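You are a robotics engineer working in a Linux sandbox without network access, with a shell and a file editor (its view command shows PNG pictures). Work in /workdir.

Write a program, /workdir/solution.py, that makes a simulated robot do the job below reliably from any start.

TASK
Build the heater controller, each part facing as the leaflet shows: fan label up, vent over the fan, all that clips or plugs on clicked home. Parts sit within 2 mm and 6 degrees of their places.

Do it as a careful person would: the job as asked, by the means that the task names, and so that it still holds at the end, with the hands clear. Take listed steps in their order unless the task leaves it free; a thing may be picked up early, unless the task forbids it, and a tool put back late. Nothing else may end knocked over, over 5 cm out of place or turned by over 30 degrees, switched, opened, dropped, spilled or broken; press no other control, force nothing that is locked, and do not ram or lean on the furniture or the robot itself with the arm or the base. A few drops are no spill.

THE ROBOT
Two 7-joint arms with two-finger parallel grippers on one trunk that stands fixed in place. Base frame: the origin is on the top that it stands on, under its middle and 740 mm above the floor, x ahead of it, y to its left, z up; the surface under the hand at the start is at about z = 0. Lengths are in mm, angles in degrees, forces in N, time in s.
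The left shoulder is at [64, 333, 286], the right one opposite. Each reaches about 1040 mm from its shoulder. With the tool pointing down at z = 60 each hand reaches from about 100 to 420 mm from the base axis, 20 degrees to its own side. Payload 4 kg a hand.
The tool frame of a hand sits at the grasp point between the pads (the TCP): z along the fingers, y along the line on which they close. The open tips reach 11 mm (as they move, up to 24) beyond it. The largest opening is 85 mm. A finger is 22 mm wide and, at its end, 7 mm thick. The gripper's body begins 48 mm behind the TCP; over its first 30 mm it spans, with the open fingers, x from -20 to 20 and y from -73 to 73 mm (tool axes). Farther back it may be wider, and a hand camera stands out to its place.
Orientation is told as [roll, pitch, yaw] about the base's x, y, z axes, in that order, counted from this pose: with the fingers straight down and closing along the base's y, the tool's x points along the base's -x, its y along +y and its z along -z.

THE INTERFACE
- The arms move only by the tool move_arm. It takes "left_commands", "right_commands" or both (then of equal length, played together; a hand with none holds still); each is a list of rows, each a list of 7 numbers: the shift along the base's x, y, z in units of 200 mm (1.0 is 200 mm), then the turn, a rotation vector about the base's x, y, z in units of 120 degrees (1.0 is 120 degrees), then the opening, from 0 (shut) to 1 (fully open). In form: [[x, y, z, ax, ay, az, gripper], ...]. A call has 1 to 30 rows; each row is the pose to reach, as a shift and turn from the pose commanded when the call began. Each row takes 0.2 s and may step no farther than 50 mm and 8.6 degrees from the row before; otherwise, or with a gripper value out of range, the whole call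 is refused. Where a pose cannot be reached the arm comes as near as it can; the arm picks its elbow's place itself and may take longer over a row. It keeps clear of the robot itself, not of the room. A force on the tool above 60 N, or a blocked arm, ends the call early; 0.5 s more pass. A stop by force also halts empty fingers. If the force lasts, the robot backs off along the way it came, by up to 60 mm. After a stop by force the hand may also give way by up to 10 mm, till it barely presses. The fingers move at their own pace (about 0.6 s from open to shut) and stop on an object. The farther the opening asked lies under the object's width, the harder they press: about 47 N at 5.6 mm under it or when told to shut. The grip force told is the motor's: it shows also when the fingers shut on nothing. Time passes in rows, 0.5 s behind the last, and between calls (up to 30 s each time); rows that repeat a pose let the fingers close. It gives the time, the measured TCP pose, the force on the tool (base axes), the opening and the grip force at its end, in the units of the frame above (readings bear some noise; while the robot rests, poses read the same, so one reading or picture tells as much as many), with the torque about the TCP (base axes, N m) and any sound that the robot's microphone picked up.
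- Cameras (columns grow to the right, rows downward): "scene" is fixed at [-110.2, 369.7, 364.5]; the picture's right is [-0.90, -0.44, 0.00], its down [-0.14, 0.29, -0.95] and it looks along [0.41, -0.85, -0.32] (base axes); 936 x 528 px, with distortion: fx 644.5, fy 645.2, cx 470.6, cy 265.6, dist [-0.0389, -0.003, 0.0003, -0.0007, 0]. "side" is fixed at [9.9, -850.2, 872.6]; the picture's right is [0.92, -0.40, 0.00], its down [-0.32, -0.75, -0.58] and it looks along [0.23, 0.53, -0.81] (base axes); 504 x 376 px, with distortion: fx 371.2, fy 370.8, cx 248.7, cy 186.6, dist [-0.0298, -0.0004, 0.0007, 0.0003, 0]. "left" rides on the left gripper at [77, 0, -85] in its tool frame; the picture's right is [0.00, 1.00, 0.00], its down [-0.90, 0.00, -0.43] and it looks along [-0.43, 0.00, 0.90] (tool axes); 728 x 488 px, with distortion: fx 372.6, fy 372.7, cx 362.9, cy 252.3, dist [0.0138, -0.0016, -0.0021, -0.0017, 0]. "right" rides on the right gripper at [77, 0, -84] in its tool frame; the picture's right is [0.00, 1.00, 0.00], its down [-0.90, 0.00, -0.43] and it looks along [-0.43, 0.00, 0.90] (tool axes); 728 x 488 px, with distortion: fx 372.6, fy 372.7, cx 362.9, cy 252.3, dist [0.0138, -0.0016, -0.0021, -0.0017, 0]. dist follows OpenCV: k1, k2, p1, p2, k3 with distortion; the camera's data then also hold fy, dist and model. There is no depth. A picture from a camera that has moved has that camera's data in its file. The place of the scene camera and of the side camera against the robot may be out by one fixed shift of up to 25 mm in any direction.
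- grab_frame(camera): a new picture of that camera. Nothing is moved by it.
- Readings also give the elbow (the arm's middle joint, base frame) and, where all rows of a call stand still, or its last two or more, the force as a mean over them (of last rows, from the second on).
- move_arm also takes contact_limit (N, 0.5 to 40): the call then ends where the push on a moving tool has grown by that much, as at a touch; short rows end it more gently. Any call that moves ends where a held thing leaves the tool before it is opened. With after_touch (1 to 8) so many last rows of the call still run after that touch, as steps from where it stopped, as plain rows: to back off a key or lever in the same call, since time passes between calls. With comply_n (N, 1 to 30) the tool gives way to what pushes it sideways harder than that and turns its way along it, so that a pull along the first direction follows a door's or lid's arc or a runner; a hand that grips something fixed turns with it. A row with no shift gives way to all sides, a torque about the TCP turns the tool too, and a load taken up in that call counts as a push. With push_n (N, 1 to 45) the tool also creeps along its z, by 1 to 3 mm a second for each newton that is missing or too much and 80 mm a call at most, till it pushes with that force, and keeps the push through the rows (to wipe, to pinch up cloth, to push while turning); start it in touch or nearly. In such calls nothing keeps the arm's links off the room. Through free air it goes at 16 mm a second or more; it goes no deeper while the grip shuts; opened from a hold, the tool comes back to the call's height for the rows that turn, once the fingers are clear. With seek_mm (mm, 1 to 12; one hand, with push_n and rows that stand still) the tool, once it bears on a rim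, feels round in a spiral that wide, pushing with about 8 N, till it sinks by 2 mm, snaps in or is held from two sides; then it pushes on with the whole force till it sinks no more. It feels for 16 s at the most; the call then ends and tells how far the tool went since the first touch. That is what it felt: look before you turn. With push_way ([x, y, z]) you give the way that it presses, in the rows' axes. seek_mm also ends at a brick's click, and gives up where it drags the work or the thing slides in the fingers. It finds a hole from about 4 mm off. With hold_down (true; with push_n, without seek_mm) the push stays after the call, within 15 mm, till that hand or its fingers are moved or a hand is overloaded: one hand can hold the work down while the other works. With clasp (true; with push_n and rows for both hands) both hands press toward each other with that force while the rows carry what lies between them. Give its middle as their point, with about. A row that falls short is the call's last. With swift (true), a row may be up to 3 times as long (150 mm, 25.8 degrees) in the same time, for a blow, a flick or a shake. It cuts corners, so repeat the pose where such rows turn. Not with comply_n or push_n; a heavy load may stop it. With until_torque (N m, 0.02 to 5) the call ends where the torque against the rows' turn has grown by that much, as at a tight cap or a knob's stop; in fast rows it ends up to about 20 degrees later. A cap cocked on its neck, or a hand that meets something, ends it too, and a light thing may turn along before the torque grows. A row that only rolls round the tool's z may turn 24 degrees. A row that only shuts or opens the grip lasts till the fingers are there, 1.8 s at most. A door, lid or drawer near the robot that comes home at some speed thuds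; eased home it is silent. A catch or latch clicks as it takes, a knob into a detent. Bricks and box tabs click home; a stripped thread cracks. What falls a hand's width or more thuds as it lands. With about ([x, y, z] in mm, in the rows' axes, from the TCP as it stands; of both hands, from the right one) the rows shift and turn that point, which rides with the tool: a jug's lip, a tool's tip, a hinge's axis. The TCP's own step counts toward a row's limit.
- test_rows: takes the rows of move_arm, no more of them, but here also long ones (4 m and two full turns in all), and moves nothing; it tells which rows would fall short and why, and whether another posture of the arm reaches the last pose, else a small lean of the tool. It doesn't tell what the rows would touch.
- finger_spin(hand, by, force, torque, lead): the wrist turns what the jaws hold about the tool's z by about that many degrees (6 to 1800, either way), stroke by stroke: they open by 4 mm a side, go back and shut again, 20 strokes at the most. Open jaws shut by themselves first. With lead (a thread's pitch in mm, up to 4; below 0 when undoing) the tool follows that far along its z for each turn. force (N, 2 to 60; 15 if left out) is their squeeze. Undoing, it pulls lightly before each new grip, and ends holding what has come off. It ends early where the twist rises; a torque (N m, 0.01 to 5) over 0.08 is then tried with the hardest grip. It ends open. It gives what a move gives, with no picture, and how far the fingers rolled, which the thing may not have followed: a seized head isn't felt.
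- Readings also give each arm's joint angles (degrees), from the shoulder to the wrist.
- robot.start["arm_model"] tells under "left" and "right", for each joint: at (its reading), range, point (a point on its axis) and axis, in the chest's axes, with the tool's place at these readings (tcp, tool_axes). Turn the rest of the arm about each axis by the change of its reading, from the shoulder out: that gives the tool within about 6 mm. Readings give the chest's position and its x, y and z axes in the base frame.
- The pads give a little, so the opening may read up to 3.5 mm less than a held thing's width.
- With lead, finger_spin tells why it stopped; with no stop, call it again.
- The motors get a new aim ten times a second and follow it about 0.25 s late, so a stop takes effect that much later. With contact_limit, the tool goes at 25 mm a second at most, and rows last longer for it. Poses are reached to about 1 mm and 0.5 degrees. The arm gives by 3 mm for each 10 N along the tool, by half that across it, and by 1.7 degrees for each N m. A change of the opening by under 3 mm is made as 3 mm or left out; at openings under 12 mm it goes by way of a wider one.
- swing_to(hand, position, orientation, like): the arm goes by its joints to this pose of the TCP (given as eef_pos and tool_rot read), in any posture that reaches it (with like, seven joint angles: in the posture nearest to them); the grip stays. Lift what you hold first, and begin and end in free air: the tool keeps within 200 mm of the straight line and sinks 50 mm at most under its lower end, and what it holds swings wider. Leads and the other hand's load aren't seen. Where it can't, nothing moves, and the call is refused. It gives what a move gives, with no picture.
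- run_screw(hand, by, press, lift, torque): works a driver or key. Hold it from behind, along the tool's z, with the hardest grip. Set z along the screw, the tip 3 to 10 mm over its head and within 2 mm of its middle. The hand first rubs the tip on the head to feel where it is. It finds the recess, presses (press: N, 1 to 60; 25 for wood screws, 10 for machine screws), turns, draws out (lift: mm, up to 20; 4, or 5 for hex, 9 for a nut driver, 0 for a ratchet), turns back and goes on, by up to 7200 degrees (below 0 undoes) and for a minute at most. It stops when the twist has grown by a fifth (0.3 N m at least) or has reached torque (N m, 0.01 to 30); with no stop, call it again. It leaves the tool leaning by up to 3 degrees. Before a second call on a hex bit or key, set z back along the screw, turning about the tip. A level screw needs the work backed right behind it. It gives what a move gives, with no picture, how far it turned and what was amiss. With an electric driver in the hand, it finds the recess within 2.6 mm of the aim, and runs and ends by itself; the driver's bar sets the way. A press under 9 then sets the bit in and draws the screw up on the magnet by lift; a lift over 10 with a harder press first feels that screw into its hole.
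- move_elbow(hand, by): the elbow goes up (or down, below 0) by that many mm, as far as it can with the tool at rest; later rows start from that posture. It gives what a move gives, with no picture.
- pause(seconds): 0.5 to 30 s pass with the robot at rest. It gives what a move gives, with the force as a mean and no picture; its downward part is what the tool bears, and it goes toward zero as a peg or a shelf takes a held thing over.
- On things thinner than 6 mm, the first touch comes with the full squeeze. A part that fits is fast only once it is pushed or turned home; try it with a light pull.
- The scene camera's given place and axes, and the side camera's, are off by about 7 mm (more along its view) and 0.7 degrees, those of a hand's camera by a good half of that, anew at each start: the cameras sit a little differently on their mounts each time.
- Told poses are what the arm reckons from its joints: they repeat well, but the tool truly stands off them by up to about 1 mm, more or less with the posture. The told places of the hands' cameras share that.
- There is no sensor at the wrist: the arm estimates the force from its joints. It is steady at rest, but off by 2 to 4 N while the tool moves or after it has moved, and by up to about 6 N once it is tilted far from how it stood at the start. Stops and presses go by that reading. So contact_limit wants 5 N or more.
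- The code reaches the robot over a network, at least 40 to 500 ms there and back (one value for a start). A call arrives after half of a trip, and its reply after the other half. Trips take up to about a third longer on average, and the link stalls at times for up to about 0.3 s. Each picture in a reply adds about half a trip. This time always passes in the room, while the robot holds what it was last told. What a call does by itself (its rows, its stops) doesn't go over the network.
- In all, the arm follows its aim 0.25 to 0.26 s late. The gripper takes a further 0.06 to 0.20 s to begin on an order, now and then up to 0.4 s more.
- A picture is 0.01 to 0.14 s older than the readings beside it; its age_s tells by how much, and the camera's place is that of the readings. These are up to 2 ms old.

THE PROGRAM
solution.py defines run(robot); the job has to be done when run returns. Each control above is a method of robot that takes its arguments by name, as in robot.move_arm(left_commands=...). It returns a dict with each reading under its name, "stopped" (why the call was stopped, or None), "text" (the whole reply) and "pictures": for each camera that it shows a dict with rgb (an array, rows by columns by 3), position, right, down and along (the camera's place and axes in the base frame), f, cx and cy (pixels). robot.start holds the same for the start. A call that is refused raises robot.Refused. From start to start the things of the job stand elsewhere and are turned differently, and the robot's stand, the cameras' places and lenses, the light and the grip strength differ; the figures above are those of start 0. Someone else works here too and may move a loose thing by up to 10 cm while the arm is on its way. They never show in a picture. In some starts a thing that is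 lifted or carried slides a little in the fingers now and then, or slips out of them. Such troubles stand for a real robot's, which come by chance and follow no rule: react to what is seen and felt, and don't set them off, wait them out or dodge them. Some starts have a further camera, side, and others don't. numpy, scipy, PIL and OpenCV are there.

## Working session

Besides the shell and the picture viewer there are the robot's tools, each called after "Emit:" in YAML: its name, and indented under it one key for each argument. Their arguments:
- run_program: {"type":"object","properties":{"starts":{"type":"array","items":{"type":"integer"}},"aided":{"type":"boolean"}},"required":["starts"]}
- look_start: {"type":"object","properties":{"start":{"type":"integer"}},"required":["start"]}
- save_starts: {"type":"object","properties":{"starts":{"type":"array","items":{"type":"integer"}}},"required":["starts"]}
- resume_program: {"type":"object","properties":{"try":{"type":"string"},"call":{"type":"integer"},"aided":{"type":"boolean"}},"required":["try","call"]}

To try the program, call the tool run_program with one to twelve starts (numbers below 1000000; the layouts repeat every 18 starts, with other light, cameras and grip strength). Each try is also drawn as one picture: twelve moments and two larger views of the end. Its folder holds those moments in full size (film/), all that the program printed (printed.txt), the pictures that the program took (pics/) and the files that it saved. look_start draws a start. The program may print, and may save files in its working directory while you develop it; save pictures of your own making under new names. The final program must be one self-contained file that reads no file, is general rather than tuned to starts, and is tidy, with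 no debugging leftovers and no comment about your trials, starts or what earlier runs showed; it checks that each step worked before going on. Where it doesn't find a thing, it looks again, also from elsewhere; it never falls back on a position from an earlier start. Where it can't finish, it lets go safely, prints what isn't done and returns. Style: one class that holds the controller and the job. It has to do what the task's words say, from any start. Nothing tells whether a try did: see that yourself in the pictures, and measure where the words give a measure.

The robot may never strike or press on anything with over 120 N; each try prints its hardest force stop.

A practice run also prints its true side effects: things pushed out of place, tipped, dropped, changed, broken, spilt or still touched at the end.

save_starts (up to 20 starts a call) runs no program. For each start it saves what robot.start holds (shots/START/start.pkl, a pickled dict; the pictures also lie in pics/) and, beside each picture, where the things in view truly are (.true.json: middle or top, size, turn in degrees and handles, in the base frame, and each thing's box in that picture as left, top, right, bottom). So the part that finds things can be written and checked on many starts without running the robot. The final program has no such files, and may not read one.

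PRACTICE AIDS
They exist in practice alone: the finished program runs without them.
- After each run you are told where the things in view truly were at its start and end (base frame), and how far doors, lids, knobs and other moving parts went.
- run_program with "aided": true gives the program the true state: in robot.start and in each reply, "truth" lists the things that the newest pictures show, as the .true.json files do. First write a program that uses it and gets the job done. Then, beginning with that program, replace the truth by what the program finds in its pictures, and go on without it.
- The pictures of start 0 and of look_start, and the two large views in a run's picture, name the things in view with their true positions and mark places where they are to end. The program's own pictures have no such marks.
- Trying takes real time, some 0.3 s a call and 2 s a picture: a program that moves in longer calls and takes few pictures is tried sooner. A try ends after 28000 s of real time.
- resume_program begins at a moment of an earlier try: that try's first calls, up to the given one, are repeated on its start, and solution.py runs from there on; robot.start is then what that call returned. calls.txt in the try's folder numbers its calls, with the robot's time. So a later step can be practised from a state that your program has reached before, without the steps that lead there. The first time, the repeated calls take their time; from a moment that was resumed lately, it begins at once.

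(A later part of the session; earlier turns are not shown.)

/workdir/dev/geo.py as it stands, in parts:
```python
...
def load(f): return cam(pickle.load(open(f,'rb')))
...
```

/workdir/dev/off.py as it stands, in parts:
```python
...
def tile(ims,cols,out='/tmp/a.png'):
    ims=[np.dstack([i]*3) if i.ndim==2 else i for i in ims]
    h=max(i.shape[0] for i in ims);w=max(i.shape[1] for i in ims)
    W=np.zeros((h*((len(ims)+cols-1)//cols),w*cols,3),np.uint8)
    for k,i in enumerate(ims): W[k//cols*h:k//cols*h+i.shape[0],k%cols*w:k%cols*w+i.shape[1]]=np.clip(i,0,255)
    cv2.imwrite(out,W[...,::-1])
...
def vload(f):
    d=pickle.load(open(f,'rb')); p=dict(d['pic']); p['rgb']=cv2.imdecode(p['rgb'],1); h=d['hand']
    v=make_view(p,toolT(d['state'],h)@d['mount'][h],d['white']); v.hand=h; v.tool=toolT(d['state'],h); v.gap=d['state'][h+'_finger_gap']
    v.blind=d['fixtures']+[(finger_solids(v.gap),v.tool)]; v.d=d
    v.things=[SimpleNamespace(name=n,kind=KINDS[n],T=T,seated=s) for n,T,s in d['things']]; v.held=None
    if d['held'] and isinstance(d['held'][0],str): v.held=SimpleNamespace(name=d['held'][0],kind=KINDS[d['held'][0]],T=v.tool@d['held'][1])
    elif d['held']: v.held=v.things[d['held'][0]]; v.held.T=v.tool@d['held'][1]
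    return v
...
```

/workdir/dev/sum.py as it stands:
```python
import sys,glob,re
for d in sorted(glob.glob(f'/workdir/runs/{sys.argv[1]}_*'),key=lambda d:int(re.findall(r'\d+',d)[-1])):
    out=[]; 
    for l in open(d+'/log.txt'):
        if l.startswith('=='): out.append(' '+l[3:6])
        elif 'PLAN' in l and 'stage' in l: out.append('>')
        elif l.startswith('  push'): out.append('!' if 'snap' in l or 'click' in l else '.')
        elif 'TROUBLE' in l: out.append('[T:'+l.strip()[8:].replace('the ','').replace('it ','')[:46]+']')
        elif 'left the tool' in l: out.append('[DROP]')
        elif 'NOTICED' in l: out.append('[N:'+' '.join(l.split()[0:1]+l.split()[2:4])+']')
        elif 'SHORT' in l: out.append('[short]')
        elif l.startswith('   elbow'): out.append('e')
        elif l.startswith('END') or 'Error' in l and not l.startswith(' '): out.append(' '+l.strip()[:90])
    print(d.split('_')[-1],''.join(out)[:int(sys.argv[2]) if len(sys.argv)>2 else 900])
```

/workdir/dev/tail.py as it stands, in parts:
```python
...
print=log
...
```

Emit:
run_program:
  starts: [0,1,2,3,5,7,8,9]

```text
start 0: the program ran to its end; ended at 1342 s after 1028 calls; force stops 0; side effects: none; picture: runs/012_start0/film.png
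truly, at the start (base frame, mm): controller base middle [325.0, -390.0, 13.0], turned -90.0 degrees; controller board middle [357.0, -176.0, 17.0], turned -94.0 degrees; cooling fan middle [287.0, -604.0, 10.0], turned 165.0 degrees; power module middle [398.0, -587.0, 11.0], turned 98.0 degrees; humidity sensor middle [200.0, -419.0, 12.0], turned 145.0 degrees; board spacer middle [180.0, -357.0, 5.0], turned -125.0 degrees; board spacer middle [241.0, -295.0, 5.0], turned 35.0 degrees; board spacer middle [442.0, -153.0, 5.0], turned 76.0 degrees; board spacer middle [237.0, -369.0, 5.0], turned -38.0 degrees; board clip middle [105.0, -433.0, 6.0], turned 68.0 degrees; board clip middle [174.0, -30.0, 6.0], turned 100.0 degrees; board clip middle [231.0, -215.0, 6.0], turned -161.0 degrees; board clip middle [448.0, -340.0, 6.0], turned -82.0 degrees; relay middle [190.0, -317.0, 8.0], turned 30.0 degrees; relay middle [410.0, -396.0, 8.0], turned -135.0 degrees; radio module middle [425.0, -93.0, 9.0], turned 17.0 degrees
truly, at the end (base frame, mm): controller base middle [326.0, -392.0, 13.0], turned -90.0 degrees; controller board middle [327.0, -364.0, 19.0], turned -90.0 degrees; cooling fan middle [352.0, -450.0, 15.0], turned 180.0 degrees; power module middle [296.0, -438.0, 16.0], turned 90.0 degrees; humidity sensor middle [296.0, -467.0, 17.0], turned 90.0 degrees; board spacer middle [305.0, -409.0, 10.0], turned -112.0 degrees; board spacer middle [347.0, -409.0, 10.0], turned -26.0 degrees; board clip middle [305.0, -408.0, 23.0], turned 127.0 degrees; board clip middle [305.0, -318.0, 23.0], turned -148.0 degrees; board clip middle [347.0, -409.0, 23.0], turned -104.0 degrees; relay middle [327.0, -355.0, 28.0], turned -90.0 degrees; relay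 middle [327.0, -335.0, 28.0], turned -90.0 degrees; radio module middle [327.0, -376.0, 25.0], turned -90.0 degrees; terminal plug middle [327.0, -394.0, 26.0], turned -90.0 degrees; controller hood middle [326.0, -392.0, 32.0], turned -90.0 degrees; display module middle [326.0, -392.0, 57.0], turned -90.0 degrees

start 1: the program ran to its end; ended at 1050 s after 860 calls; force stops 0; side effects: none; picture: runs/012_start1/film.png
truly, at the start (base frame, mm): controller base middle [268.0, -426.0, 13.0], turned -148.0 degrees; controller board middle [353.0, -237.0, 17.0], turned -88.0 degrees; cooling fan middle [132.0, -600.0, 10.0], turned 119.0 degrees; power module middle [119.0, -703.0, 11.0], turned 101.0 degrees; humidity sensor middle [149.0, -789.0, 12.0], turned -120.0 degrees; board spacer middle [378.0, -116.0, 5.0], turned 52.0 degrees; board spacer middle [167.0, -96.0, 5.0], turned -11.0 degrees; board spacer middle [409.0, -72.0, 5.0], turned 123.0 degrees; board spacer middle [259.0, -170.0, 5.0], turned 92.0 degrees; board clip middle [242.0, -220.0, 6.0], turned -142.0 degrees; board clip middle [422.0, -145.0, 6.0], turned -74.0 degrees; board clip middle [347.0, -68.0, 6.0], turned -115.0 degrees; board clip middle [479.0, -123.0, 6.0], turned -149.0 degrees; relay middle [192.0, -244.0, 8.0], turned 119.0 degrees; relay middle [617.0, -139.0, 8.0], turned 83.0 degrees; radio module middle [246.0, -262.0, 9.0], turned -99.0 degrees
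truly, at the end (base frame, mm): controller base middle [273.0, -426.0, 13.0], turned -148.0 degrees; controller board middle [296.0, -412.0, 19.0], turned -148.0 degrees; cooling fan middle [237.0, -479.0, 15.0], turned 122.0 degrees; power module middle [217.0, -426.0, 16.0], turned -148.0 degrees; humidity sensor middle [193.0, -441.0, 17.0], turned -148.0 degrees; board spacer middle [346.0, -405.0, 10.0], turned 11.0 degrees; board spacer middle [269.0, -453.0, 10.0], turned -98.0 degrees; board spacer middle [324.0, -370.0, 10.0], turned 95.0 degrees; board spacer middle [247.0, -417.0, 10.0], turned 34.0 degrees; board clip middle [247.0, -418.0, 23.0], turned 161.0 degrees; board clip middle [346.0, -405.0, 23.0], turned -117.0 degrees; board clip middle [324.0, -370.0, 23.0], turned -173.0 degrees; board clip middle [270.0, -453.0, 23.0], turned 154.0 degrees; relay middle [321.0, -396.0, 28.0], turned -148.0 degrees; relay middle [304.0, -407.0, 28.0], turned -149.0 degrees; radio module middle [286.0, -418.0, 25.0], turned -148.0 degrees

start 2: the program ran to its end; ended at 252 s after 590 calls; force stops 0; side effects: none; picture: runs/012_start2/film.png
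truly, at the start (base frame, mm): controller base middle [207.0, 114.0, 13.0], turned -139.0 degrees; controller board middle [400.0, 256.0, 17.0], turned -145.0 degrees; cooling fan middle [152.0, 352.0, 10.0], turned -52.0 degrees; power module middle [-8.0, -88.0, 11.0], turned 170.0 degrees; humidity sensor middle [33.0, 109.0, 12.0], turned 141.0 degrees; board spacer middle [235.0, 329.0, 5.0], turned -17.0 degrees; board spacer middle [99.0, 273.0, 5.0], turned 47.0 degrees; board spacer middle [610.0, 258.0, 5.0], turned -169.0 degrees; board spacer middle [540.0, 165.0, 5.0], turned 115.0 degrees; board clip middle [351.0, 321.0, 6.0], turned -56.0 degrees; board clip middle [95.0, 47.0, 6.0], turned 17.0 degrees; board clip middle [461.0, 215.0, 6.0], turned 69.0 degrees; board clip middle [255.0, 248.0, 6.0], turned -138.0 degrees; relay middle [456.0, 447.0, 8.0], turned 141.0 degrees; relay middle [296.0, 416.0, 8.0], turned 70.0 degrees; radio module middle [619.0, 130.0, 9.0], turned 64.0 degrees
truly, at the end (base frame, mm): controller base middle [206.0, 114.0, 13.0], turned -139.0 degrees; controller board middle [400.0, 256.0, 17.0], turned -145.0 degrees; cooling fan middle [152.0, 352.0, 10.0], turned -52.0 degrees; power module middle [-8.0, -88.0, 11.0], turned 170.0 degrees; humidity sensor middle [33.0, 109.0, 12.0], turned 141.0 degrees; board spacer middle [247.0, 178.0, 10.0], turned -22.0 degrees; board spacer middle [99.0, 273.0, 5.0], turned 47.0 degrees; board spacer middle [610.0, 258.0, 5.0], turned -169.0 degrees; board spacer middle [275.0, 146.0, 10.0], turned 127.0 degrees; board clip middle [351.0, 321.0, 6.0], turned -56.0 degrees; board clip middle [95.0, 47.0, 6.0], turned 17.0 degrees; board clip middle [461.0, 215.0,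 6.0], turned 69.0 degrees; board clip middle [255.0, 248.0, 6.0], turned -138.0 degrees; relay middle [456.0, 447.0, 8.0], turned 141.0 degrees; relay middle [296.0, 416.0, 8.0], turned 70.0 degrees; radio module middle [619.0, 130.0, 9.0], turned 64.0 degrees

start 3: the program ran to its end; ended at 361 s after 494 calls; force stops 0; side effects: none; picture: runs/012_start3/film.png
truly, at the start (base frame, mm): controller base middle [179.0, 121.0, 13.0], turned 61.0 degrees; controller board middle [433.0, 204.0, 17.0], turned -94.0 degrees; cooling fan middle [357.0, 65.0, 10.0], turned -6.0 degrees; power module middle [116.0, -32.0, 11.0], turned 95.0 degrees; humidity sensor middle [175.0, -85.0, 12.0], turned 167.0 degrees; board spacer middle [248.0, 258.0, 5.0], turned 135.0 degrees; board spacer middle [213.0, 482.0, 5.0], turned 81.0 degrees; board spacer middle [469.0, 344.0, 5.0], turned -28.0 degrees; board spacer middle [313.0, 200.0, 5.0], turned -43.0 degrees; board clip middle [461.0, 400.0, 6.0], turned -39.0 degrees; board clip middle [218.0, -22.0, 6.0], turned -73.0 degrees; board clip middle [493.0, 89.0, 6.0], turned 113.0 degrees; board clip middle [404.0, 372.0, 6.0], turned -87.0 degrees; relay middle [218.0, 360.0, 8.0], turned -115.0 degrees; relay middle [440.0, -42.0, 8.0], turned 70.0 degrees; radio module middle [280.0, 305.0, 9.0], turned -164.0 degrees
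truly, at the end (base frame, mm): controller base middle [179.0, 122.0, 13.0], turned 61.0 degrees; controller board middle [433.0, 204.0, 17.0], turned -94.0 degrees; cooling fan middle [357.0, 65.0, 10.0], turned -6.0 degrees; power module middle [116.0, -32.0, 11.0], turned 95.0 degrees; humidity sensor middle [175.0, -85.0, 12.0], turned 167.0 degrees; board spacer middle [162.0, 48.0, 10.0], turned 136.0 degrees; board spacer middle [213.0, 482.0, 5.0], turned 81.0 degrees; board spacer middle [469.0, 344.0, 5.0], turned -28.0 degrees; board spacer middle [125.0, 68.0, 10.0], turned -26.0 degrees; board clip middle [461.0, 400.0, 6.0], turned -39.0 degrees; board clip middle [218.0, -22.0, 6.0], turned -73.0 degrees; board clip middle [493.0, 89.0, 6.0], turned 113.0 degrees; board clip middle [404.0, 372.0, 6.0], turned -87.0 degrees; relay middle [218.0, 360.0, 8.0], turned -115.0 degrees; relay middle [440.0, -42.0, 8.0], turned 70.0 degrees; radio module middle [280.0, 305.0, 9.0], turned -164.0 degrees

start 5: the program ran to its end; ended at 1081 s after 958 calls; force stops 0; side effects: none; picture: runs/012_start5/film.png
truly, at the start (base frame, mm): controller base middle [353.0, -479.0, 13.0], turned -85.0 degrees; controller board middle [279.0, -267.0, 17.0], turned -92.0 degrees; cooling fan middle [136.0, -440.0, 10.0], turned 76.0 degrees; power module middle [204.0, -483.0, 11.0], turned 112.0 degrees; humidity sensor middle [120.0, -712.0, 12.0], turned 67.0 degrees; board spacer middle [341.0, -76.0, 5.0], turned 69.0 degrees; board spacer middle [336.0, -159.0, 5.0], turned -44.0 degrees; board spacer middle [448.0, -227.0, 5.0], turned 107.0 degrees; board spacer middle [484.0, -483.0, 5.0], turned 92.0 degrees; board clip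 middle [228.0, -536.0, 6.0], turned 13.0 degrees; board clip middle [170.0, -186.0, 6.0], turned -87.0 degrees; board clip middle [377.0, -276.0, 6.0], turned -74.0 degrees; board clip middle [171.0, -294.0, 6.0], turned 174.0 degrees; relay middle [188.0, -544.0, 8.0], turned 25.0 degrees; relay middle [409.0, -606.0, 8.0], turned -159.0 degrees; radio module middle [386.0, -329.0, 9.0], turned 176.0 degrees
truly, at the end (base frame, mm): controller base middle [357.0, -481.0, 13.0], turned -85.0 degrees; controller board middle [354.0, -453.0, 19.0], turned -85.0 degrees; cooling fan middle [388.0, -538.0, 15.0], turned 95.0 degrees; power module middle [332.0, -530.0, 16.0], turned 95.0 degrees; humidity sensor middle [335.0, -558.0, 17.0], turned 95.0 degrees; board spacer middle [330.0, -411.0, 10.0], turned -100.0 degrees; board spacer middle [371.0, -406.0, 10.0], turned 79.0 degrees; board spacer middle [338.0, -500.0, 10.0], turned 174.0 degrees; board clip middle [330.0, -410.0, 23.0], turned 3.0 degrees; board clip middle [380.0, -496.0, 23.0], turned -172.0 degrees; board clip middle [371.0, -407.0, 23.0], turned -100.0 degrees; board clip middle [338.0, -500.0, 23.0], turned 104.0 degrees; relay middle [352.0, -424.0, 28.0], turned -85.0 degrees; relay middle [353.0, -444.0, 28.0], turned 96.0 degrees; radio module middle [355.0, -465.0, 25.0], turned -85.0 degrees; terminal plug middle [357.0, -483.0, 26.0], turned -85.0 degrees

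start 7: the program ran to its end; ended at 1339 s after 859 calls; force stops 0; side effects: ctl power is still touched; picture: runs/012_start7/film.png
truly, at the start (base frame, mm): controller base middle [275.0, 60.0, 13.0], turned -90.0 degrees; controller board middle [351.0, 276.0, 17.0], turned -77.0 degrees; cooling fan middle [151.0, 77.0, 10.0], turned -92.0 degrees; power module middle [110.0, -48.0, 11.0], turned -167.0 degrees; humidity sensor middle [110.0, -266.0, 12.0], turned 12.0 degrees; board spacer middle [456.0, 368.0, 5.0], turned 57.0 degrees; board spacer middle [276.0, 420.0, 5.0], turned 112.0 degrees; board spacer middle [203.0, 314.0, 5.0], turned 77.0 degrees; board spacer middle [307.0, 193.0, 5.0], turned 11.0 degrees; board clip middle [426.0, 137.0, 6.0], turned -143.0 degrees; board clip middle [297.0, -104.0, 6.0], turned 180.0 degrees; board clip middle [162.0, 137.0, 6.0], turned -139.0 degrees; board clip middle [379.0, 69.0, 6.0], turned -53.0 degrees; relay middle [199.0, 263.0, 8.0], turned 128.0 degrees; relay middle [204.0, 202.0, 8.0], turned -59.0 degrees; radio module middle [144.0, 260.0, 9.0], turned -139.0 degrees
truly, at the end (base frame, mm): controller base middle [278.0, 57.0, 13.0], turned -89.0 degrees; controller board middle [278.0, 85.0, 19.0], turned -89.0 degrees; cooling fan middle [304.0, -2.0, 15.0], turned -89.0 degrees; power module middle [248.0, 10.0, 16.0], turned -89.0 degrees; humidity sensor middle [248.0, -18.0, 17.0], turned -89.0 degrees; board spacer middle [299.0, 41.0, 10.0], turned -6.0 degrees; board spacer middle [256.0, 130.0, 10.0], turned 76.0 degrees; board spacer middle [298.0, 130.0, 10.0], turned 17.0 degrees; board clip middle [299.0, 41.0, 23.0], turned -38.0 degrees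; board clip middle [256.0, 130.0, 23.0], turned -165.0 degrees; board clip middle [257.0, 40.0, 23.0], turned -154.0 degrees; board clip middle [298.0, 131.0, 23.0], turned -36.0 degrees; relay middle [277.0, 114.0, 28.0], turned -89.0 degrees; relay middle [277.0, 94.0, 28.0], turned -88.0 degrees; radio module middle [278.0, 73.0, 25.0], turned -89.0 degrees; terminal plug middle [278.0, 55.0, 26.0], turned -90.0 degrees

start 8: the program ran to its end; ended at 1085 s after 940 calls; force stops 0; side effects: none; picture: runs/012_start8/film.png
truly, at the start (base frame, mm): controller base middle [328.0, 135.0, 13.0], turned -134.0 degrees; controller board middle [477.0, 230.0, 17.0], turned -135.0 degrees; cooling fan middle [107.0, 86.0, 10.0], turned 98.0 degrees; power module middle [167.0, 142.0, 11.0], turned -151.0 degrees; humidity sensor middle [154.0, 208.0, 12.0], turned 147.0 degrees; board spacer middle [562.0, 334.0, 5.0], turned 11.0 degrees; board spacer middle [561.0, 404.0, 5.0], turned 75.0 degrees; board spacer middle [365.0, 390.0, 5.0], turned 68.0 degrees; board spacer middle [193.0, 301.0, 5.0], turned 88.0 degrees; board clip middle [499.0, 394.0, 6.0], turned 53.0 degrees; board clip middle [375.0, 355.0, 6.0], turned -146.0 degrees; board clip middle [492.0, 517.0, 6.0], turned 158.0 degrees; board clip middle [445.0, 342.0, 6.0], turned 158.0 degrees; relay middle [223.0, 392.0, 8.0], turned -132.0 degrees; relay middle [430.0, 276.0, 8.0], turned 143.0 degrees; radio module middle [197.0, 240.0, 9.0], turned -84.0 degrees
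truly, at the end (base frame, mm): controller base middle [331.0, 139.0, 13.0], turned -135.0 degrees; controller board middle [351.0, 159.0, 19.0], turned -135.0 degrees; cooling fan middle [308.0, 79.0, 15.0], turned 45.0 degrees; power module middle [277.0, 127.0, 16.0], turned -134.0 degrees; humidity sensor middle [257.0, 107.0, 17.0], turned -135.0 degrees; board spacer middle [334.0, 112.0, 10.0], turned 23.0 degrees; board spacer middle [398.0, 176.0, 10.0], turned 57.0 degrees; board clip middle [368.0, 205.0, 23.0], turned 22.0 degrees; board clip middle [398.0, 176.0, 23.0], turned -177.0 degrees; board clip middle [334.0, 112.0, 23.0], turned 99.0 degrees; board clip middle [305.0, 142.0, 23.0], turned 128.0 degrees; relay middle [372.0, 180.0, 28.0], turned -135.0 degrees; relay middle [358.0, 166.0, 29.0], turned -134.0 degrees; radio module middle [343.0, 151.0, 25.0], turned -135.0 degrees; terminal plug middle [330.0, 138.0, 27.0], turned 45.0 degrees; controller hood middle [331.0, 139.0, 32.0], turned -135.0 degrees

start 9: the program ran to its end; ended at 1321 s after 956 calls; force stops 0; side effects: none; picture: runs/012_start9/film.png
truly, at the start (base frame, mm): controller base middle [285.0, -441.0, 13.0], turned -84.0 degrees; controller board middle [373.0, -189.0, 17.0], turned -98.0 degrees; cooling fan middle [94.0, -495.0, 10.0], turned 57.0 degrees; power module middle [126.0, -619.0, 11.0], turned -73.0 degrees; humidity sensor middle [422.0, -615.0, 12.0], turned -96.0 degrees; board spacer middle [447.0, -211.0, 5.0], turned 140.0 degrees; board spacer middle [172.0, -220.0, 5.0], turned -162.0 degrees; board spacer middle [167.0, -441.0, 5.0], turned -95.0 degrees; board spacer middle [282.0, -251.0, 5.0], turned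 -77.0 degrees; board clip middle [174.0, -514.0, 6.0], turned 130.0 degrees; board clip middle [253.0, 8.0, 6.0], turned -128.0 degrees; board clip middle [185.0, -402.0, 6.0], turned 145.0 degrees; board clip middle [448.0, -141.0, 6.0], turned 125.0 degrees; relay middle [399.0, -326.0, 8.0], turned 4.0 degrees; relay middle [106.0, -141.0, 8.0], turned 67.0 degrees; radio module middle [182.0, -176.0, 9.0], turned 74.0 degrees
truly, at the end (base frame, mm): controller base middle [288.0, -442.0, 13.0], turned -84.0 degrees; controller board middle [284.0, -414.0, 19.0], turned -84.0 degrees; cooling fan middle [320.0, -498.0, 15.0], turned 96.0 degrees; power module middle [262.0, -492.0, 16.0], turned -84.0 degrees; humidity sensor middle [265.0, -520.0, 17.0], turned -84.0 degrees; board spacer middle [301.0, -367.0, 10.0], turned -152.0 degrees; board spacer middle [269.0, -461.0, 10.0], turned -73.0 degrees; board spacer middle [259.0, -371.0, 10.0], turned -88.0 degrees; board clip middle [259.0, -371.0, 23.0], turned 166.0 degrees; board clip middle [301.0, -367.0, 23.0], turned 148.0 degrees; board clip middle [269.0, -461.0, 23.0], turned 91.0 degrees; board clip middle [310.0, -457.0, 23.0], turned 86.0 degrees; relay middle [281.0, -385.0, 28.0], turned -83.0 degrees; relay middle [283.0, -405.0, 28.0], turned -84.0 degrees; radio module middle [286.0, -425.0, 26.0], turned -84.0 degrees; terminal plug middle [288.0, -444.0, 26.0], turned -85.0 degrees
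```

```bash
cd /workdir && python3 dev/sum.py 012
```

```text
start0  spae. spa. spae.. spa.. boa. cli! cli! cli! cli! rel>.>.ee.! rel>[T:there is no free way for left hand]e>ee.e>e.ee.! rade! plu>e.e! fan.. senee.. powe.. hooeee.! dise! knoee! knoe! END t 1342.0 real 2344 calls 1028
start1  spae. spa. spa. spa. boa. cli! cli! cli! cli! rel>ee..! rel>.>e..! rad! plu>.e! fan.. sene.. powe.. hoo! dise! kno! knoe! END t 1049.5 real 1912 calls 860
start2  spa. spa. spa[T:no way to take there][T:no way to take there][T:no way to take there][T:no way to take there][T:no way to take there][T:no way to take there][T:no way to take there][T:no way to take there][T:no way to take there][T:no way to take there][T:no way to take there][T:no way to take there][T:no way to take there][T:no way to take there][T:no way to take there][T:no way to take there] RuntimeError: the spacer: no way to take it there END t 142.5 real 697 calls 590
start3  spa. spa. spae[T:no way to take there][T:no way to take there][T:no way to take there][T:no way to take there][T:no way to take there][T:no way to take there][T:no way to take there][T:no way to take there][T:no way to take there][T:no way to take there][T:no way to take there][T:no way to take there][T:no way to take there][T:no way to take there][T:no way to take there][T:no way to take there] RuntimeError: the spacer: no way to take it there END t 159.0 real 717 calls 494
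start5  spae. spa. spa. spae. boae. cli! cli! cli! cli! rel>e.e.! rel>.>e[T:something lies near free spot][N:v45 relay 0.73]>ee.e[T:has slid in fingers]e.! rad.! plu>.! fan.. sen.. pow[N:v68 power 0.74].. hooee.! dis.! kno! knoe! END t 1081.2 real 2152 calls 958
start7  spae. spa. spae[T:has slid in fingers].. spa. boa. cli..! cli! cli.! clie! rel>e..! rel>.e>e.e! rad>ee..! plue>e.e>ee.e! fan.. sen.. pow TimeoutError: dev limit END t 1339.1 real 2402 calls 859
start8  spa. spae. spa. spa. boa. cli! clie[T:has slid in fingers].! cli! cli! rel>ee.e! rel>e.e! rade! plu>.! fan.. sen[DROP][T:right arm was stopped: stopped in row 5 (right][N:v61 sensor 0.72]>ee... pow.. hoo.! dise! kno! kno! END t 1084.7 real 1769 calls 940
start9  spa. spa. spae. spae. boa. clie[N:v24 fan 0.54]! cli! cli[N:v31 fan 0.51]! cli! rel>[T:fingers did not close on it][N:v39 relay 0.76]>[N:v40 fan 0.51]>[N:v42 fan 0.54][T:something lies near free spot].>e.e! rel>.>e.e! rade.. plu>.! fan.. sene.. pow[DROP][T:right arm was stopped: stopped in row 5 (right][N:v71 power 0.75].. hoo! dise! kno! kno! END t 1321.3 real 2306 calls 956
```

```bash
cd /workdir && python3 - <<'E'
exec(open('dev/off.py').read())
ims=[]
for s in (0,1,5,8,9):
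    f=sorted(glob.glob(f'runs/012_start{s}/v*.pkl'))[-1]; v=vload(f); ims.append(cv2.resize(v.rgb,None,fx=.6,fy=.6,interpolation=cv2.INTER_AREA))
tile(ims,3)
E
for s in 0 1 5 8 9; do echo "## $s"; sed -n '/== fan/,$p' runs/012_start$s/log.txt | grep -E "^==|push" | sed 's/#.*//; s/([-0-9,]*)//g; s/|.*//' | tr -d '\n' | sed 's/== /\n/g' | cut -c1-250; echo; done
```

```text
## 0

fan   push [0.6  0.29] 7.1:-1 5.2:-1 2.8:0 -0.2:0 -0.4:6 -0.4:11 -0.5:20 -0.5:24 -0.6:30   push -0.4:-1 -0.9:3 -0.9:11 -0.9:16 -1.2:21 -1.2:25 -1.2:31 -1.3:39 -1.3:45 -1.3:50 
sensor   push [ 0.35 -0.07] 7.7:1 5.3:0 3.4:1 -0.4:4 -0.5:11 -0.5:17 -0.5:23 -0.5:32   push 3.8:-0 0.1:6 -0.0:13 -0.2:19 -0.3:25 -0.4:31 -0.4:37 -0.3:43 -0.4:49 
power   push [-0.05  0.13] 7.3:0 5.4:1 3.4:-0 -0.2:2 -0.2:10 -0.2:16 -0.2:23 -0.2:30   push 4.2:0 -0.6:0 -0.6:9 -0.7:16 -0.7:22 -0.7:28 -0.8:35 -0.8:41 -0.8:47 -0.9:56 
hood   push [ 0.34 -0.17] 7.0:1 4.4:0 0.8:10 0.8:12 0.7:19 0.6:25 0.5:31   push 4.2:0 -0.5:1 -0.7:6 -0.8:13 -0.9:22 -1.1:29 -1.2:35 -2.1:39<snap> 
display   push [-0.6  -0.19] 8.4:-0 6.7:2 5.6:6 4.3:9 3.7:13 2.8:17 -0.6:13<snap> 
knob   push [-0.07  0.3 ] 8.1:1 5.9:-0 4.0:0 0.4:7 0.3:14 -0.7:18<snap> 
knob   push [0.3  0.07] 8.8:-1 7.0:-0 4.6:-2 0.6:4 0.4:10 -0.6:13<snap> 

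## 1

fan   push [ 0.13 -0.39] 7.6:1 5.7:0 3.5:1 -0.7:3 -0.7:11 -0.7:15 -0.8:24 -0.9:28   push 3.8:0 -0.0:6 -0.0:11 -0.1:17 -0.2:26 -0.3:32 -0.3:38 -0.4:44 -0.5:50 
sensor   push [ 0.08 -0.03] 7.3:-0 5.1:1 2.8:0 0.0:3 -0.1:8 -0.1:15 -0.1:24 -0.1:30   push 4.1:-1 0.8:6 0.6:13 0.5:19 0.4:26 0.3:32 0.4:41 0.3:48 0.3:54 
power   push [ 0.82 -0.87] 7.8:-0 5.6:0 3.5:1 1.0:8 0.8:13 0.8:19 0.8:26 0.7:34   push 4.3:-0 0.8:7 0.8:14 0.7:20 0.7:29 0.6:36 0.5:42 0.5:48 0.4:54 
hood   push [-0.25 -0.17] 7.4:-1 5.4:0 3.1:-2 1.0:5 0.9:11 0.8:16 0.7:22 -0.2:27<snap> 
display   push [-0.48  0.1 ] 8.2:1 7.3:6 6.1:9 4.9:14 4.3:18 2.1:20 0.4:19<snap> 
knob   push [-0.11  0.09] 8.1:-1 6.1:1 4.3:3 0.7:10 0.6:18 0.5:23 -0.3:25<snap> 
knob   push [0.1  0.25] 7.6:-2 5.7:-2 3.6:1 1.1:6 1.0:12 0.8:18 -0.2:25<snap> 

## 5

fan   push [ 0.07 -0.11] 7.8:0 5.0:2 3.1:2 0.0:4 0.0:8 0.0:13 0.0:20 -0.1:24 -0.1:28   push 4.0:0 0.9:5 0.9:9 0.8:13 0.8:17 0.7:24 0.7:28 0.7:32 0.6:36 0.6:41 0.5:45 0.5:52 
sensor   push [ 0.1  -0.08] 7.7:1 5.0:1 4.0:3 0.6:1 -0.2:3 -0.3:10 -0.3:14 -0.3:19 -0.4:27   push 4.2:-0 -0.7:0 -0.8:5 -0.9:10 -0.9:17 -1.0:21 -1.0:27 -1.1:31 -1.1:35 -1.2:40 -1.2:45 -1.1:52 
power   push [-0.16  0.65] 6.8:1 4.8:2 2.7:2 0.3:5 0.3:10 0.3:15 0.3:22 0.3:27   push 3.8:1 0.1:4 -0.0:10 -0.0:15 -0.1:20 -0.2:27 -0.2:32 -0.2:37 -0.3:42 -0.3:47 -0.4:51 
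hood   push [0.74 0.41] 7.8:0 5.4:2 3.4:2 1.3:8 1.2:13 1.2:18 1.1:25 1.0:29   push 3.3:0 -0.2:2 -0.3:9 -0.4:14 -0.5:19 -0.6:24 -0.7:28 -0.9:33 -1.8:36<snap> 
display   push [0.34 0.17] 9.0:-0 7.8:3 7.4:7 6.2:12 5.8:16 4.9:20 4.6:24 4.0:27   push 3.8:1 3.7:12 3.6:18 3.5:22 3.4:27 0.2:24<snap> 
knob   push [-0.35 -0.03] 8.3:1 6.9:5 4.2:2 0.9:10 0.8:14 0.7:19 -0.4:23<snap> 
knob   push [0.04 0.25] 8.0:0 7.7:4 7.3:10 7.3:16 0.2:5<snap> 

## 8

fan   push [-0.05  0.15] 7.3:1 5.0:0 2.6:2 -0.1:4 -0.1:8 -0.2:14 -0.2:17 -0.2:22 -0.3:27   push 4.0:-0 -0.9:0 -0.9:4 -1.0:9 -1.0:13 -1.0:16 -1.1:22 -1.1:26 -1.1:29 -1.1:32 -1.1:36 -1.2:41 -1.2:46 -1.2:49 -1.2:52 
sensor   push 4.7:-0 2.5:0 0.2:0 -0.3:5 -0.3:10   push [-0.79 -0.49] 7.5:0 5.0:0 3.1:-0 -0.1:3 -0.1:6 -0.1:12 -0.1:16 -0.1:20 -0.0:24 -0.0:27   push 4.0:1 -1.1:2 -1.1:5 -1.1:9 -1.2:15 -1.2:19 -1.3:23 -1.3:26 -1.4:30 -1.4:34 -1.5:40 -1.5:42 -1.5:46 -1
power   push [0.38 0.32] 6.7:-0 4.7:1 2.8:-0 0.4:3 0.3:9 0.3:13 0.2:16 0.2:19 0.2:23 0.4:26   push 3.9:-1 -0.7:-0 -0.7:4 -0.8:8 -0.8:12 -0.9:17 -0.9:20 -0.9:24 -0.9:27 -1.0:31 -1.0:36 -1.0:39 -1.0:43 -1.0:46 -1.1:50 
hood   push [-0.26 -0.05] 6.8:0 4.8:0 2.1:1 1.7:5 1.6:9 1.6:12 1.4:15 1.4:18 1.3:22 1.2:27   push 3.4:0 -0.6:1 -0.7:4 -0.8:8 -0.9:11 -0.9:14 -1.0:19 -1.1:22 -1.1:26 -2.1:28<snap> 
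display   push [-0.01  0.17] 8.3:0 7.3:4 6.6:7 6.0:11 5.1:14 4.0:18 3.9:21 3.4:26 -0.4:21<snap> 
knob   push [-0.14  0.46] 8.1:1 6.7:1 4.3:1 1.6:6 1.5:9 1.4:12 0.7:14<snap> 
knob   push [0.71 0.55] 8.5:0 6.7:0 4.4:1 0.8:6 0.7:9 0.7:13 0.6:16 0.6:20 0.5:25 -0.5:27<snap> 

## 9

fan   push [0.76 0.02] 7.7:1 5.7:2 4.4:4 0.9:2 0.0:5 -0.1:10 -0.1:17 -0.1:22 -0.2:25 -0.3:32   push 4.0:-1 0.7:3 0.6:9 0.6:14 0.5:19 0.5:24 0.4:30 0.4:37 0.3:41 0.3:46 0.2:52 
sensor   push [ 0.22 -0.17] 7.4:1 4.6:0 2.2:1 -0.6:0 -1.0:5 -1.0:11 -1.0:17 -1.0:23 -1.1:29   push 3.4:1 -0.9:0 -1.2:6 -1.3:12 -1.3:17 -1.4:23 -1.2:29 -1.2:37 -1.3:43 -1.4:48 -1.4:54 
power   push [-0.51  0.47] 7.7:-1 5.4:1 3.3:1 -0.6:1 -0.6:7 -0.7:15 -0.7:19 -0.7:27   push -1.0:0 -1.0:6 -1.1:12 -1.1:17 -1.2:23 -1.2:31 -1.2:37 -1.3:42 -1.3:48 -1.3:53 
hood   push [-0.06  0.1 ] 7.5:1 6.0:-0 3.6:1 0.7:6 0.6:14 0.4:20 -0.4:24<snap> 
display   push [0.16 0.24] 8.7:2 7.9:3 7.0:8 6.3:13 5.5:17 4.6:21 4.1:26 2.9:20 0.0:26<snap> 
knob   push [-0.01  0.42] 8.1:1 6.1:-1 4.5:0 0.8:6 0.6:12 -0.5:18<snap> 
knob   push [-0.27 -0.56] 8.5:-1 6.2:-0 4.0:-1 0.9:6 0.8:12 0.7:17 0.6:22 -0.1:26<snap> 
```

View /tmp/a.png

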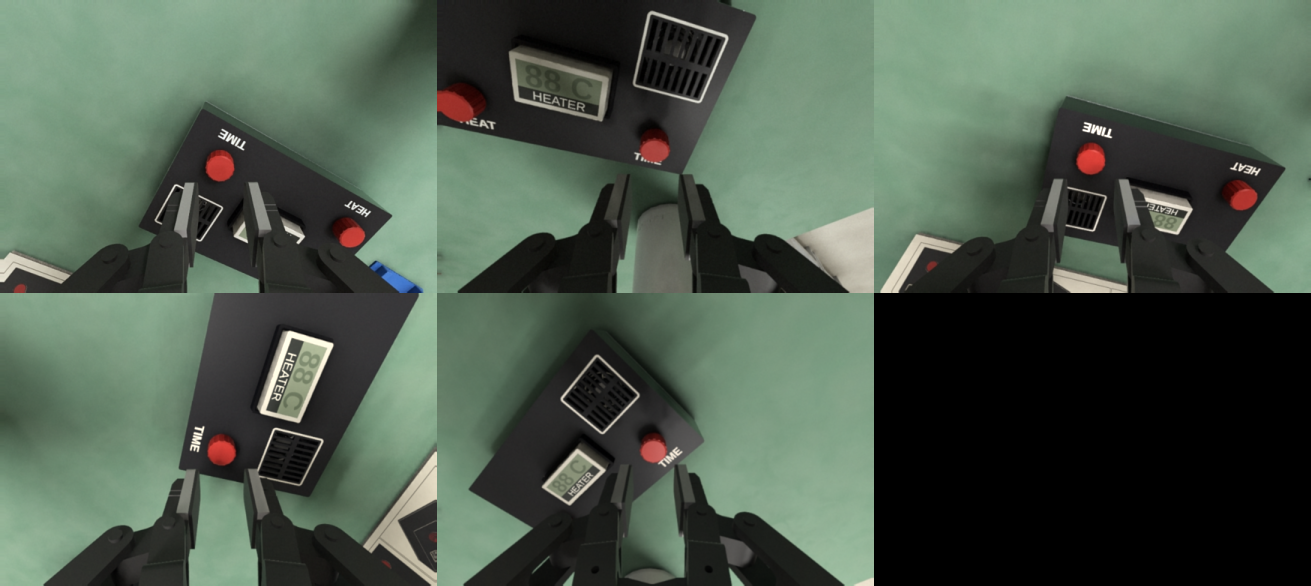

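```bash
cd /workdir; for s in 2 3; do tail -n +3 runs/012_start$s/log.txt | grep -v "refit\|seated\|held\|TROUBLE\|^  *File\|^    " | cut -c1-190 | head -24; done; python3 - <<'E'
exec(open('dev/off.py').read())
for s in (2,3):
    f=sorted(glob.glob(f'runs/012_start{s}/v*.pkl'))[-1]; st=pickle.load(open(f,'rb'))['state']
    for h in('left','right'): print(s,h,st[h+'_eef_pos'],st[h+'_joint angles'])
E
```

```text
== spacer #26 t=33.8 real=136
 PLAN #29 spacer right dir=300 tilt=0 cost=0.5 direct spin -210 [541. 165.  28.] -> [276. 146.  33.]
  push [0.22 0.2 ] 18.9:1 16.9:0 14.8:2 7.3:1 -0.1:3 -0.1:8 -0.1:12 | left [0.22 0.5  0.43] [-0. -0.  1.]
== spacer #58 t=101.9 real=198
 PLAN #59 spacer right dir=315 tilt=0 cost=0.5 direct spin -225 [235. 328.  28.] -> [248. 177.  34.]
  push [-0.72  0.06] 18.8:-1 16.9:-1 14.4:-1 6.0:0 -0.7:0 -0.7:4 -0.7:7 -0.7:10(-3,-3) | left [-0.62 -0.04 -0.7 ] [-2. -1.  0.]
== spacer #92 t=138.4 real=245
   test_rows: left hand would fall short: row 27, 28, 29, 30 (row 27: joint 1 at its end ; short by 44.0 mm and 8.0 degrees; another posture of the arm reaches the last pose)
   test_rows: left hand would fall short: row 27, 28, 29, 30 (row 27: joint 1 at its end ; short by 44.0 mm and 14.0 degrees; another posture of the arm reaches the last pose)
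   test_rows: left hand would fall short: row 26, 27, 28, 29, 30 (row 26: joint 1 at its end ; short by 13.0 mm and 2.0 degrees; another posture of the arm reaches the last pose)
   test_rows: left hand would fall short: row 27, 28, 29, 30 (row 27: joint 1 at its end ; short by 43.0 mm and 8.0 degrees; another posture of the arm reaches the last pose)
   test_rows: left hand would fall short: row 26, 27, 28, 29, 30 (row 26: joint 1 at its end ; short by 28.0 mm and 12.0 degrees; another posture of the arm reaches the last pose)
   test_rows: left hand would fall short: row 26, 27, 28, 29, 30 (row 26: joint 1 at its end ; short by 13.0 mm and 1.0 degrees; another posture of the arm reaches the last pose)
   test_rows: left hand would fall short: row 27, 28, 29, 30 (row 27: joint 1 at its end ; short by 45.0 mm and 14.0 degrees; another posture of the arm reaches the last pose)
   test_rows: left hand would fall short: row 26, 27, 28, 29, 30 (row 26: joint 1, 7 at its end ; short by 28.0 mm and 5.0 degrees; another posture of the arm reaches the last pose)
   test_rows: left hand would fall short: row 27, 28, 29, 30 (row 27: joint 1 at its end ; short by 43.0 mm and 3.0 degrees; another posture of the arm reaches the last pose)
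   test_rows: left hand would fall short: row 26, 27, 28, 29, 30 (row 26: joint 1 at its end ; short by 13.0 mm and 0.0 degrees; another posture of the arm reaches the last pose)
   test_rows: left hand would fall short: row 26, 27, 28, 29, 30 (row 26: joint 1 at its end ; short by 23.0 mm and 7.0 degrees; another posture of the arm reaches the last pose)
Traceback (most recent call last):
RuntimeError: the spacer: no way to take it there

END t 142.5 real 697 calls 590
== spacer #26 t=36.4 real=130
 PLAN #29 spacer right dir=315 tilt=0 cost=0.5 direct spin -45 [313. 200.  28.] -> [126.  67.  33.]
  push [-0.51 -0.17] 18.5:0 16.6:-0 14.4:-1 5.7:-0 -0.7:1 -0.7:5 -0.7:10 | left [-0.61 -0.07 -0.71] [-0. -2.  1.]
== spacer #61 t=109.2 real=198
 PLAN #62 spacer right dir=330 tilt=0 cost=0.5 direct spin -60 [248. 258.  28.] -> [162.  48.  34.]
  push [0.26 0.58] 18.9:0 16.9:0 14.7:1 6.7:0 -0.6:0 -0.7:7 -0.7:12 | left [ 0.06  0.88 -0.58] [1. 1. 0.]
== spacer #91 t=143.2 real=237
   elbow right t=159.0 [-64.6, 13.3, 31.8, 101.9, -7.6, 66.9, -4.5]
   test_rows: left hand would fall short: row 25, 26, 27, 28, 29, 30 (row 25: joint 1 at its end ; short by 23.0 mm and 7.0 degrees; another posture of the arm reaches the last pose)
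   test_rows: left hand would fall short: row 25, 26, 27, 28, 29, 30 (row 25: joint 1 at its end ; short by 30.0 mm and 12.0 degrees; another posture of the arm reaches the last pose)
   test_rows: left hand would fall short: row 25, 26, 27, 28, 29, 30 (row 25: joint 1 at its end ; short by 33.0 mm and 15.0 degrees; another posture of the arm reaches the last pose)
   test_rows: left hand would fall short: row 24, 25, 26, 27, 28, 29, 30 (row 24: joint 1 at its end ; short by 16.0 mm and 8.0 degrees; another posture of the arm reaches the last pose)
   test_rows: left hand would fall short: row 26, 27, 28, 29, 30 (row 26: joint 1 at its end ; short by 46.0 mm and 4.0 degrees; another posture of the arm reaches the last pose)
   test_rows: left hand would fall short: row 25, 26, 27, 28, 29, 30 (row 25: joint 1 at its end ; short by 17.0 mm and 8.0 degrees; another posture of the arm reaches the last pose)
   test_rows: left hand would fall short: row 25, 26, 27, 28, 29, 30 (row 25: joint 1 at its end ; short by 9.0 mm and 1.0 degrees; another posture of the arm reaches the last pose)
   test_rows: left hand would fall short: row 24, 25, 26, 27, 28, 29, 30 (row 24: joint 1 at its end ; short by 9.0 mm and 6.0 degrees; another posture of the arm reaches the last pose)
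   test_rows: left hand would fall short: row 26, 27, 28, 29, 30 (row 26: joint 1 at its end ; short by 67.0 mm and 0.0 degrees; another posture of the arm reaches the last pose)
   test_rows: left hand would fall short: row 24, 25, 26, 27, 28, 29, 30 (row 24: joint 1 at its end ; short by 12.0 mm and 5.0 degrees; another posture of the arm reaches the last pose)
   test_rows: left hand would fall short: row 21, 22, 23, 24, 25, 26, 27, 28, 29, 30 (row 21: joint 1, 7 at its end ; short by 24.0 mm and 2.0 degrees; another posture of the arm reaches the
Traceback (most recent call last):
RuntimeError: the spacer: no way to take it there

END t 159.0 real 717 calls 494
2 left [61.5, 710.1, 260.1] [60.2, -14.3, 146.9, 101.8, 8.4, 66.8, -95.6]
2 right [247.7, 177.1, 77.9] [74.4, 44.7, 8.3, 84.4, -7.2, 51.4, -23.0]
3 left [59.5, 709.6, 260.2] [60.4, -13.7, 147.8, 102.3, 7.9, 66.1, -95.1]
3 right [162.1, 47.9, 78.3] [72.2, 30.9, -3.6, 114.8, 3.5, 34.6, -16.7]
```

```bash
cd /workdir && sed -n '/== spacer #8/,$p' runs/012_start7/log.txt | grep -v "refit\|seated\|^  *File\|^    \|elbow" | cut -c1-170 | sed 's/([-0-9,]*)//g; s/| left.*//' | head -78
```

```text
(no output)
```

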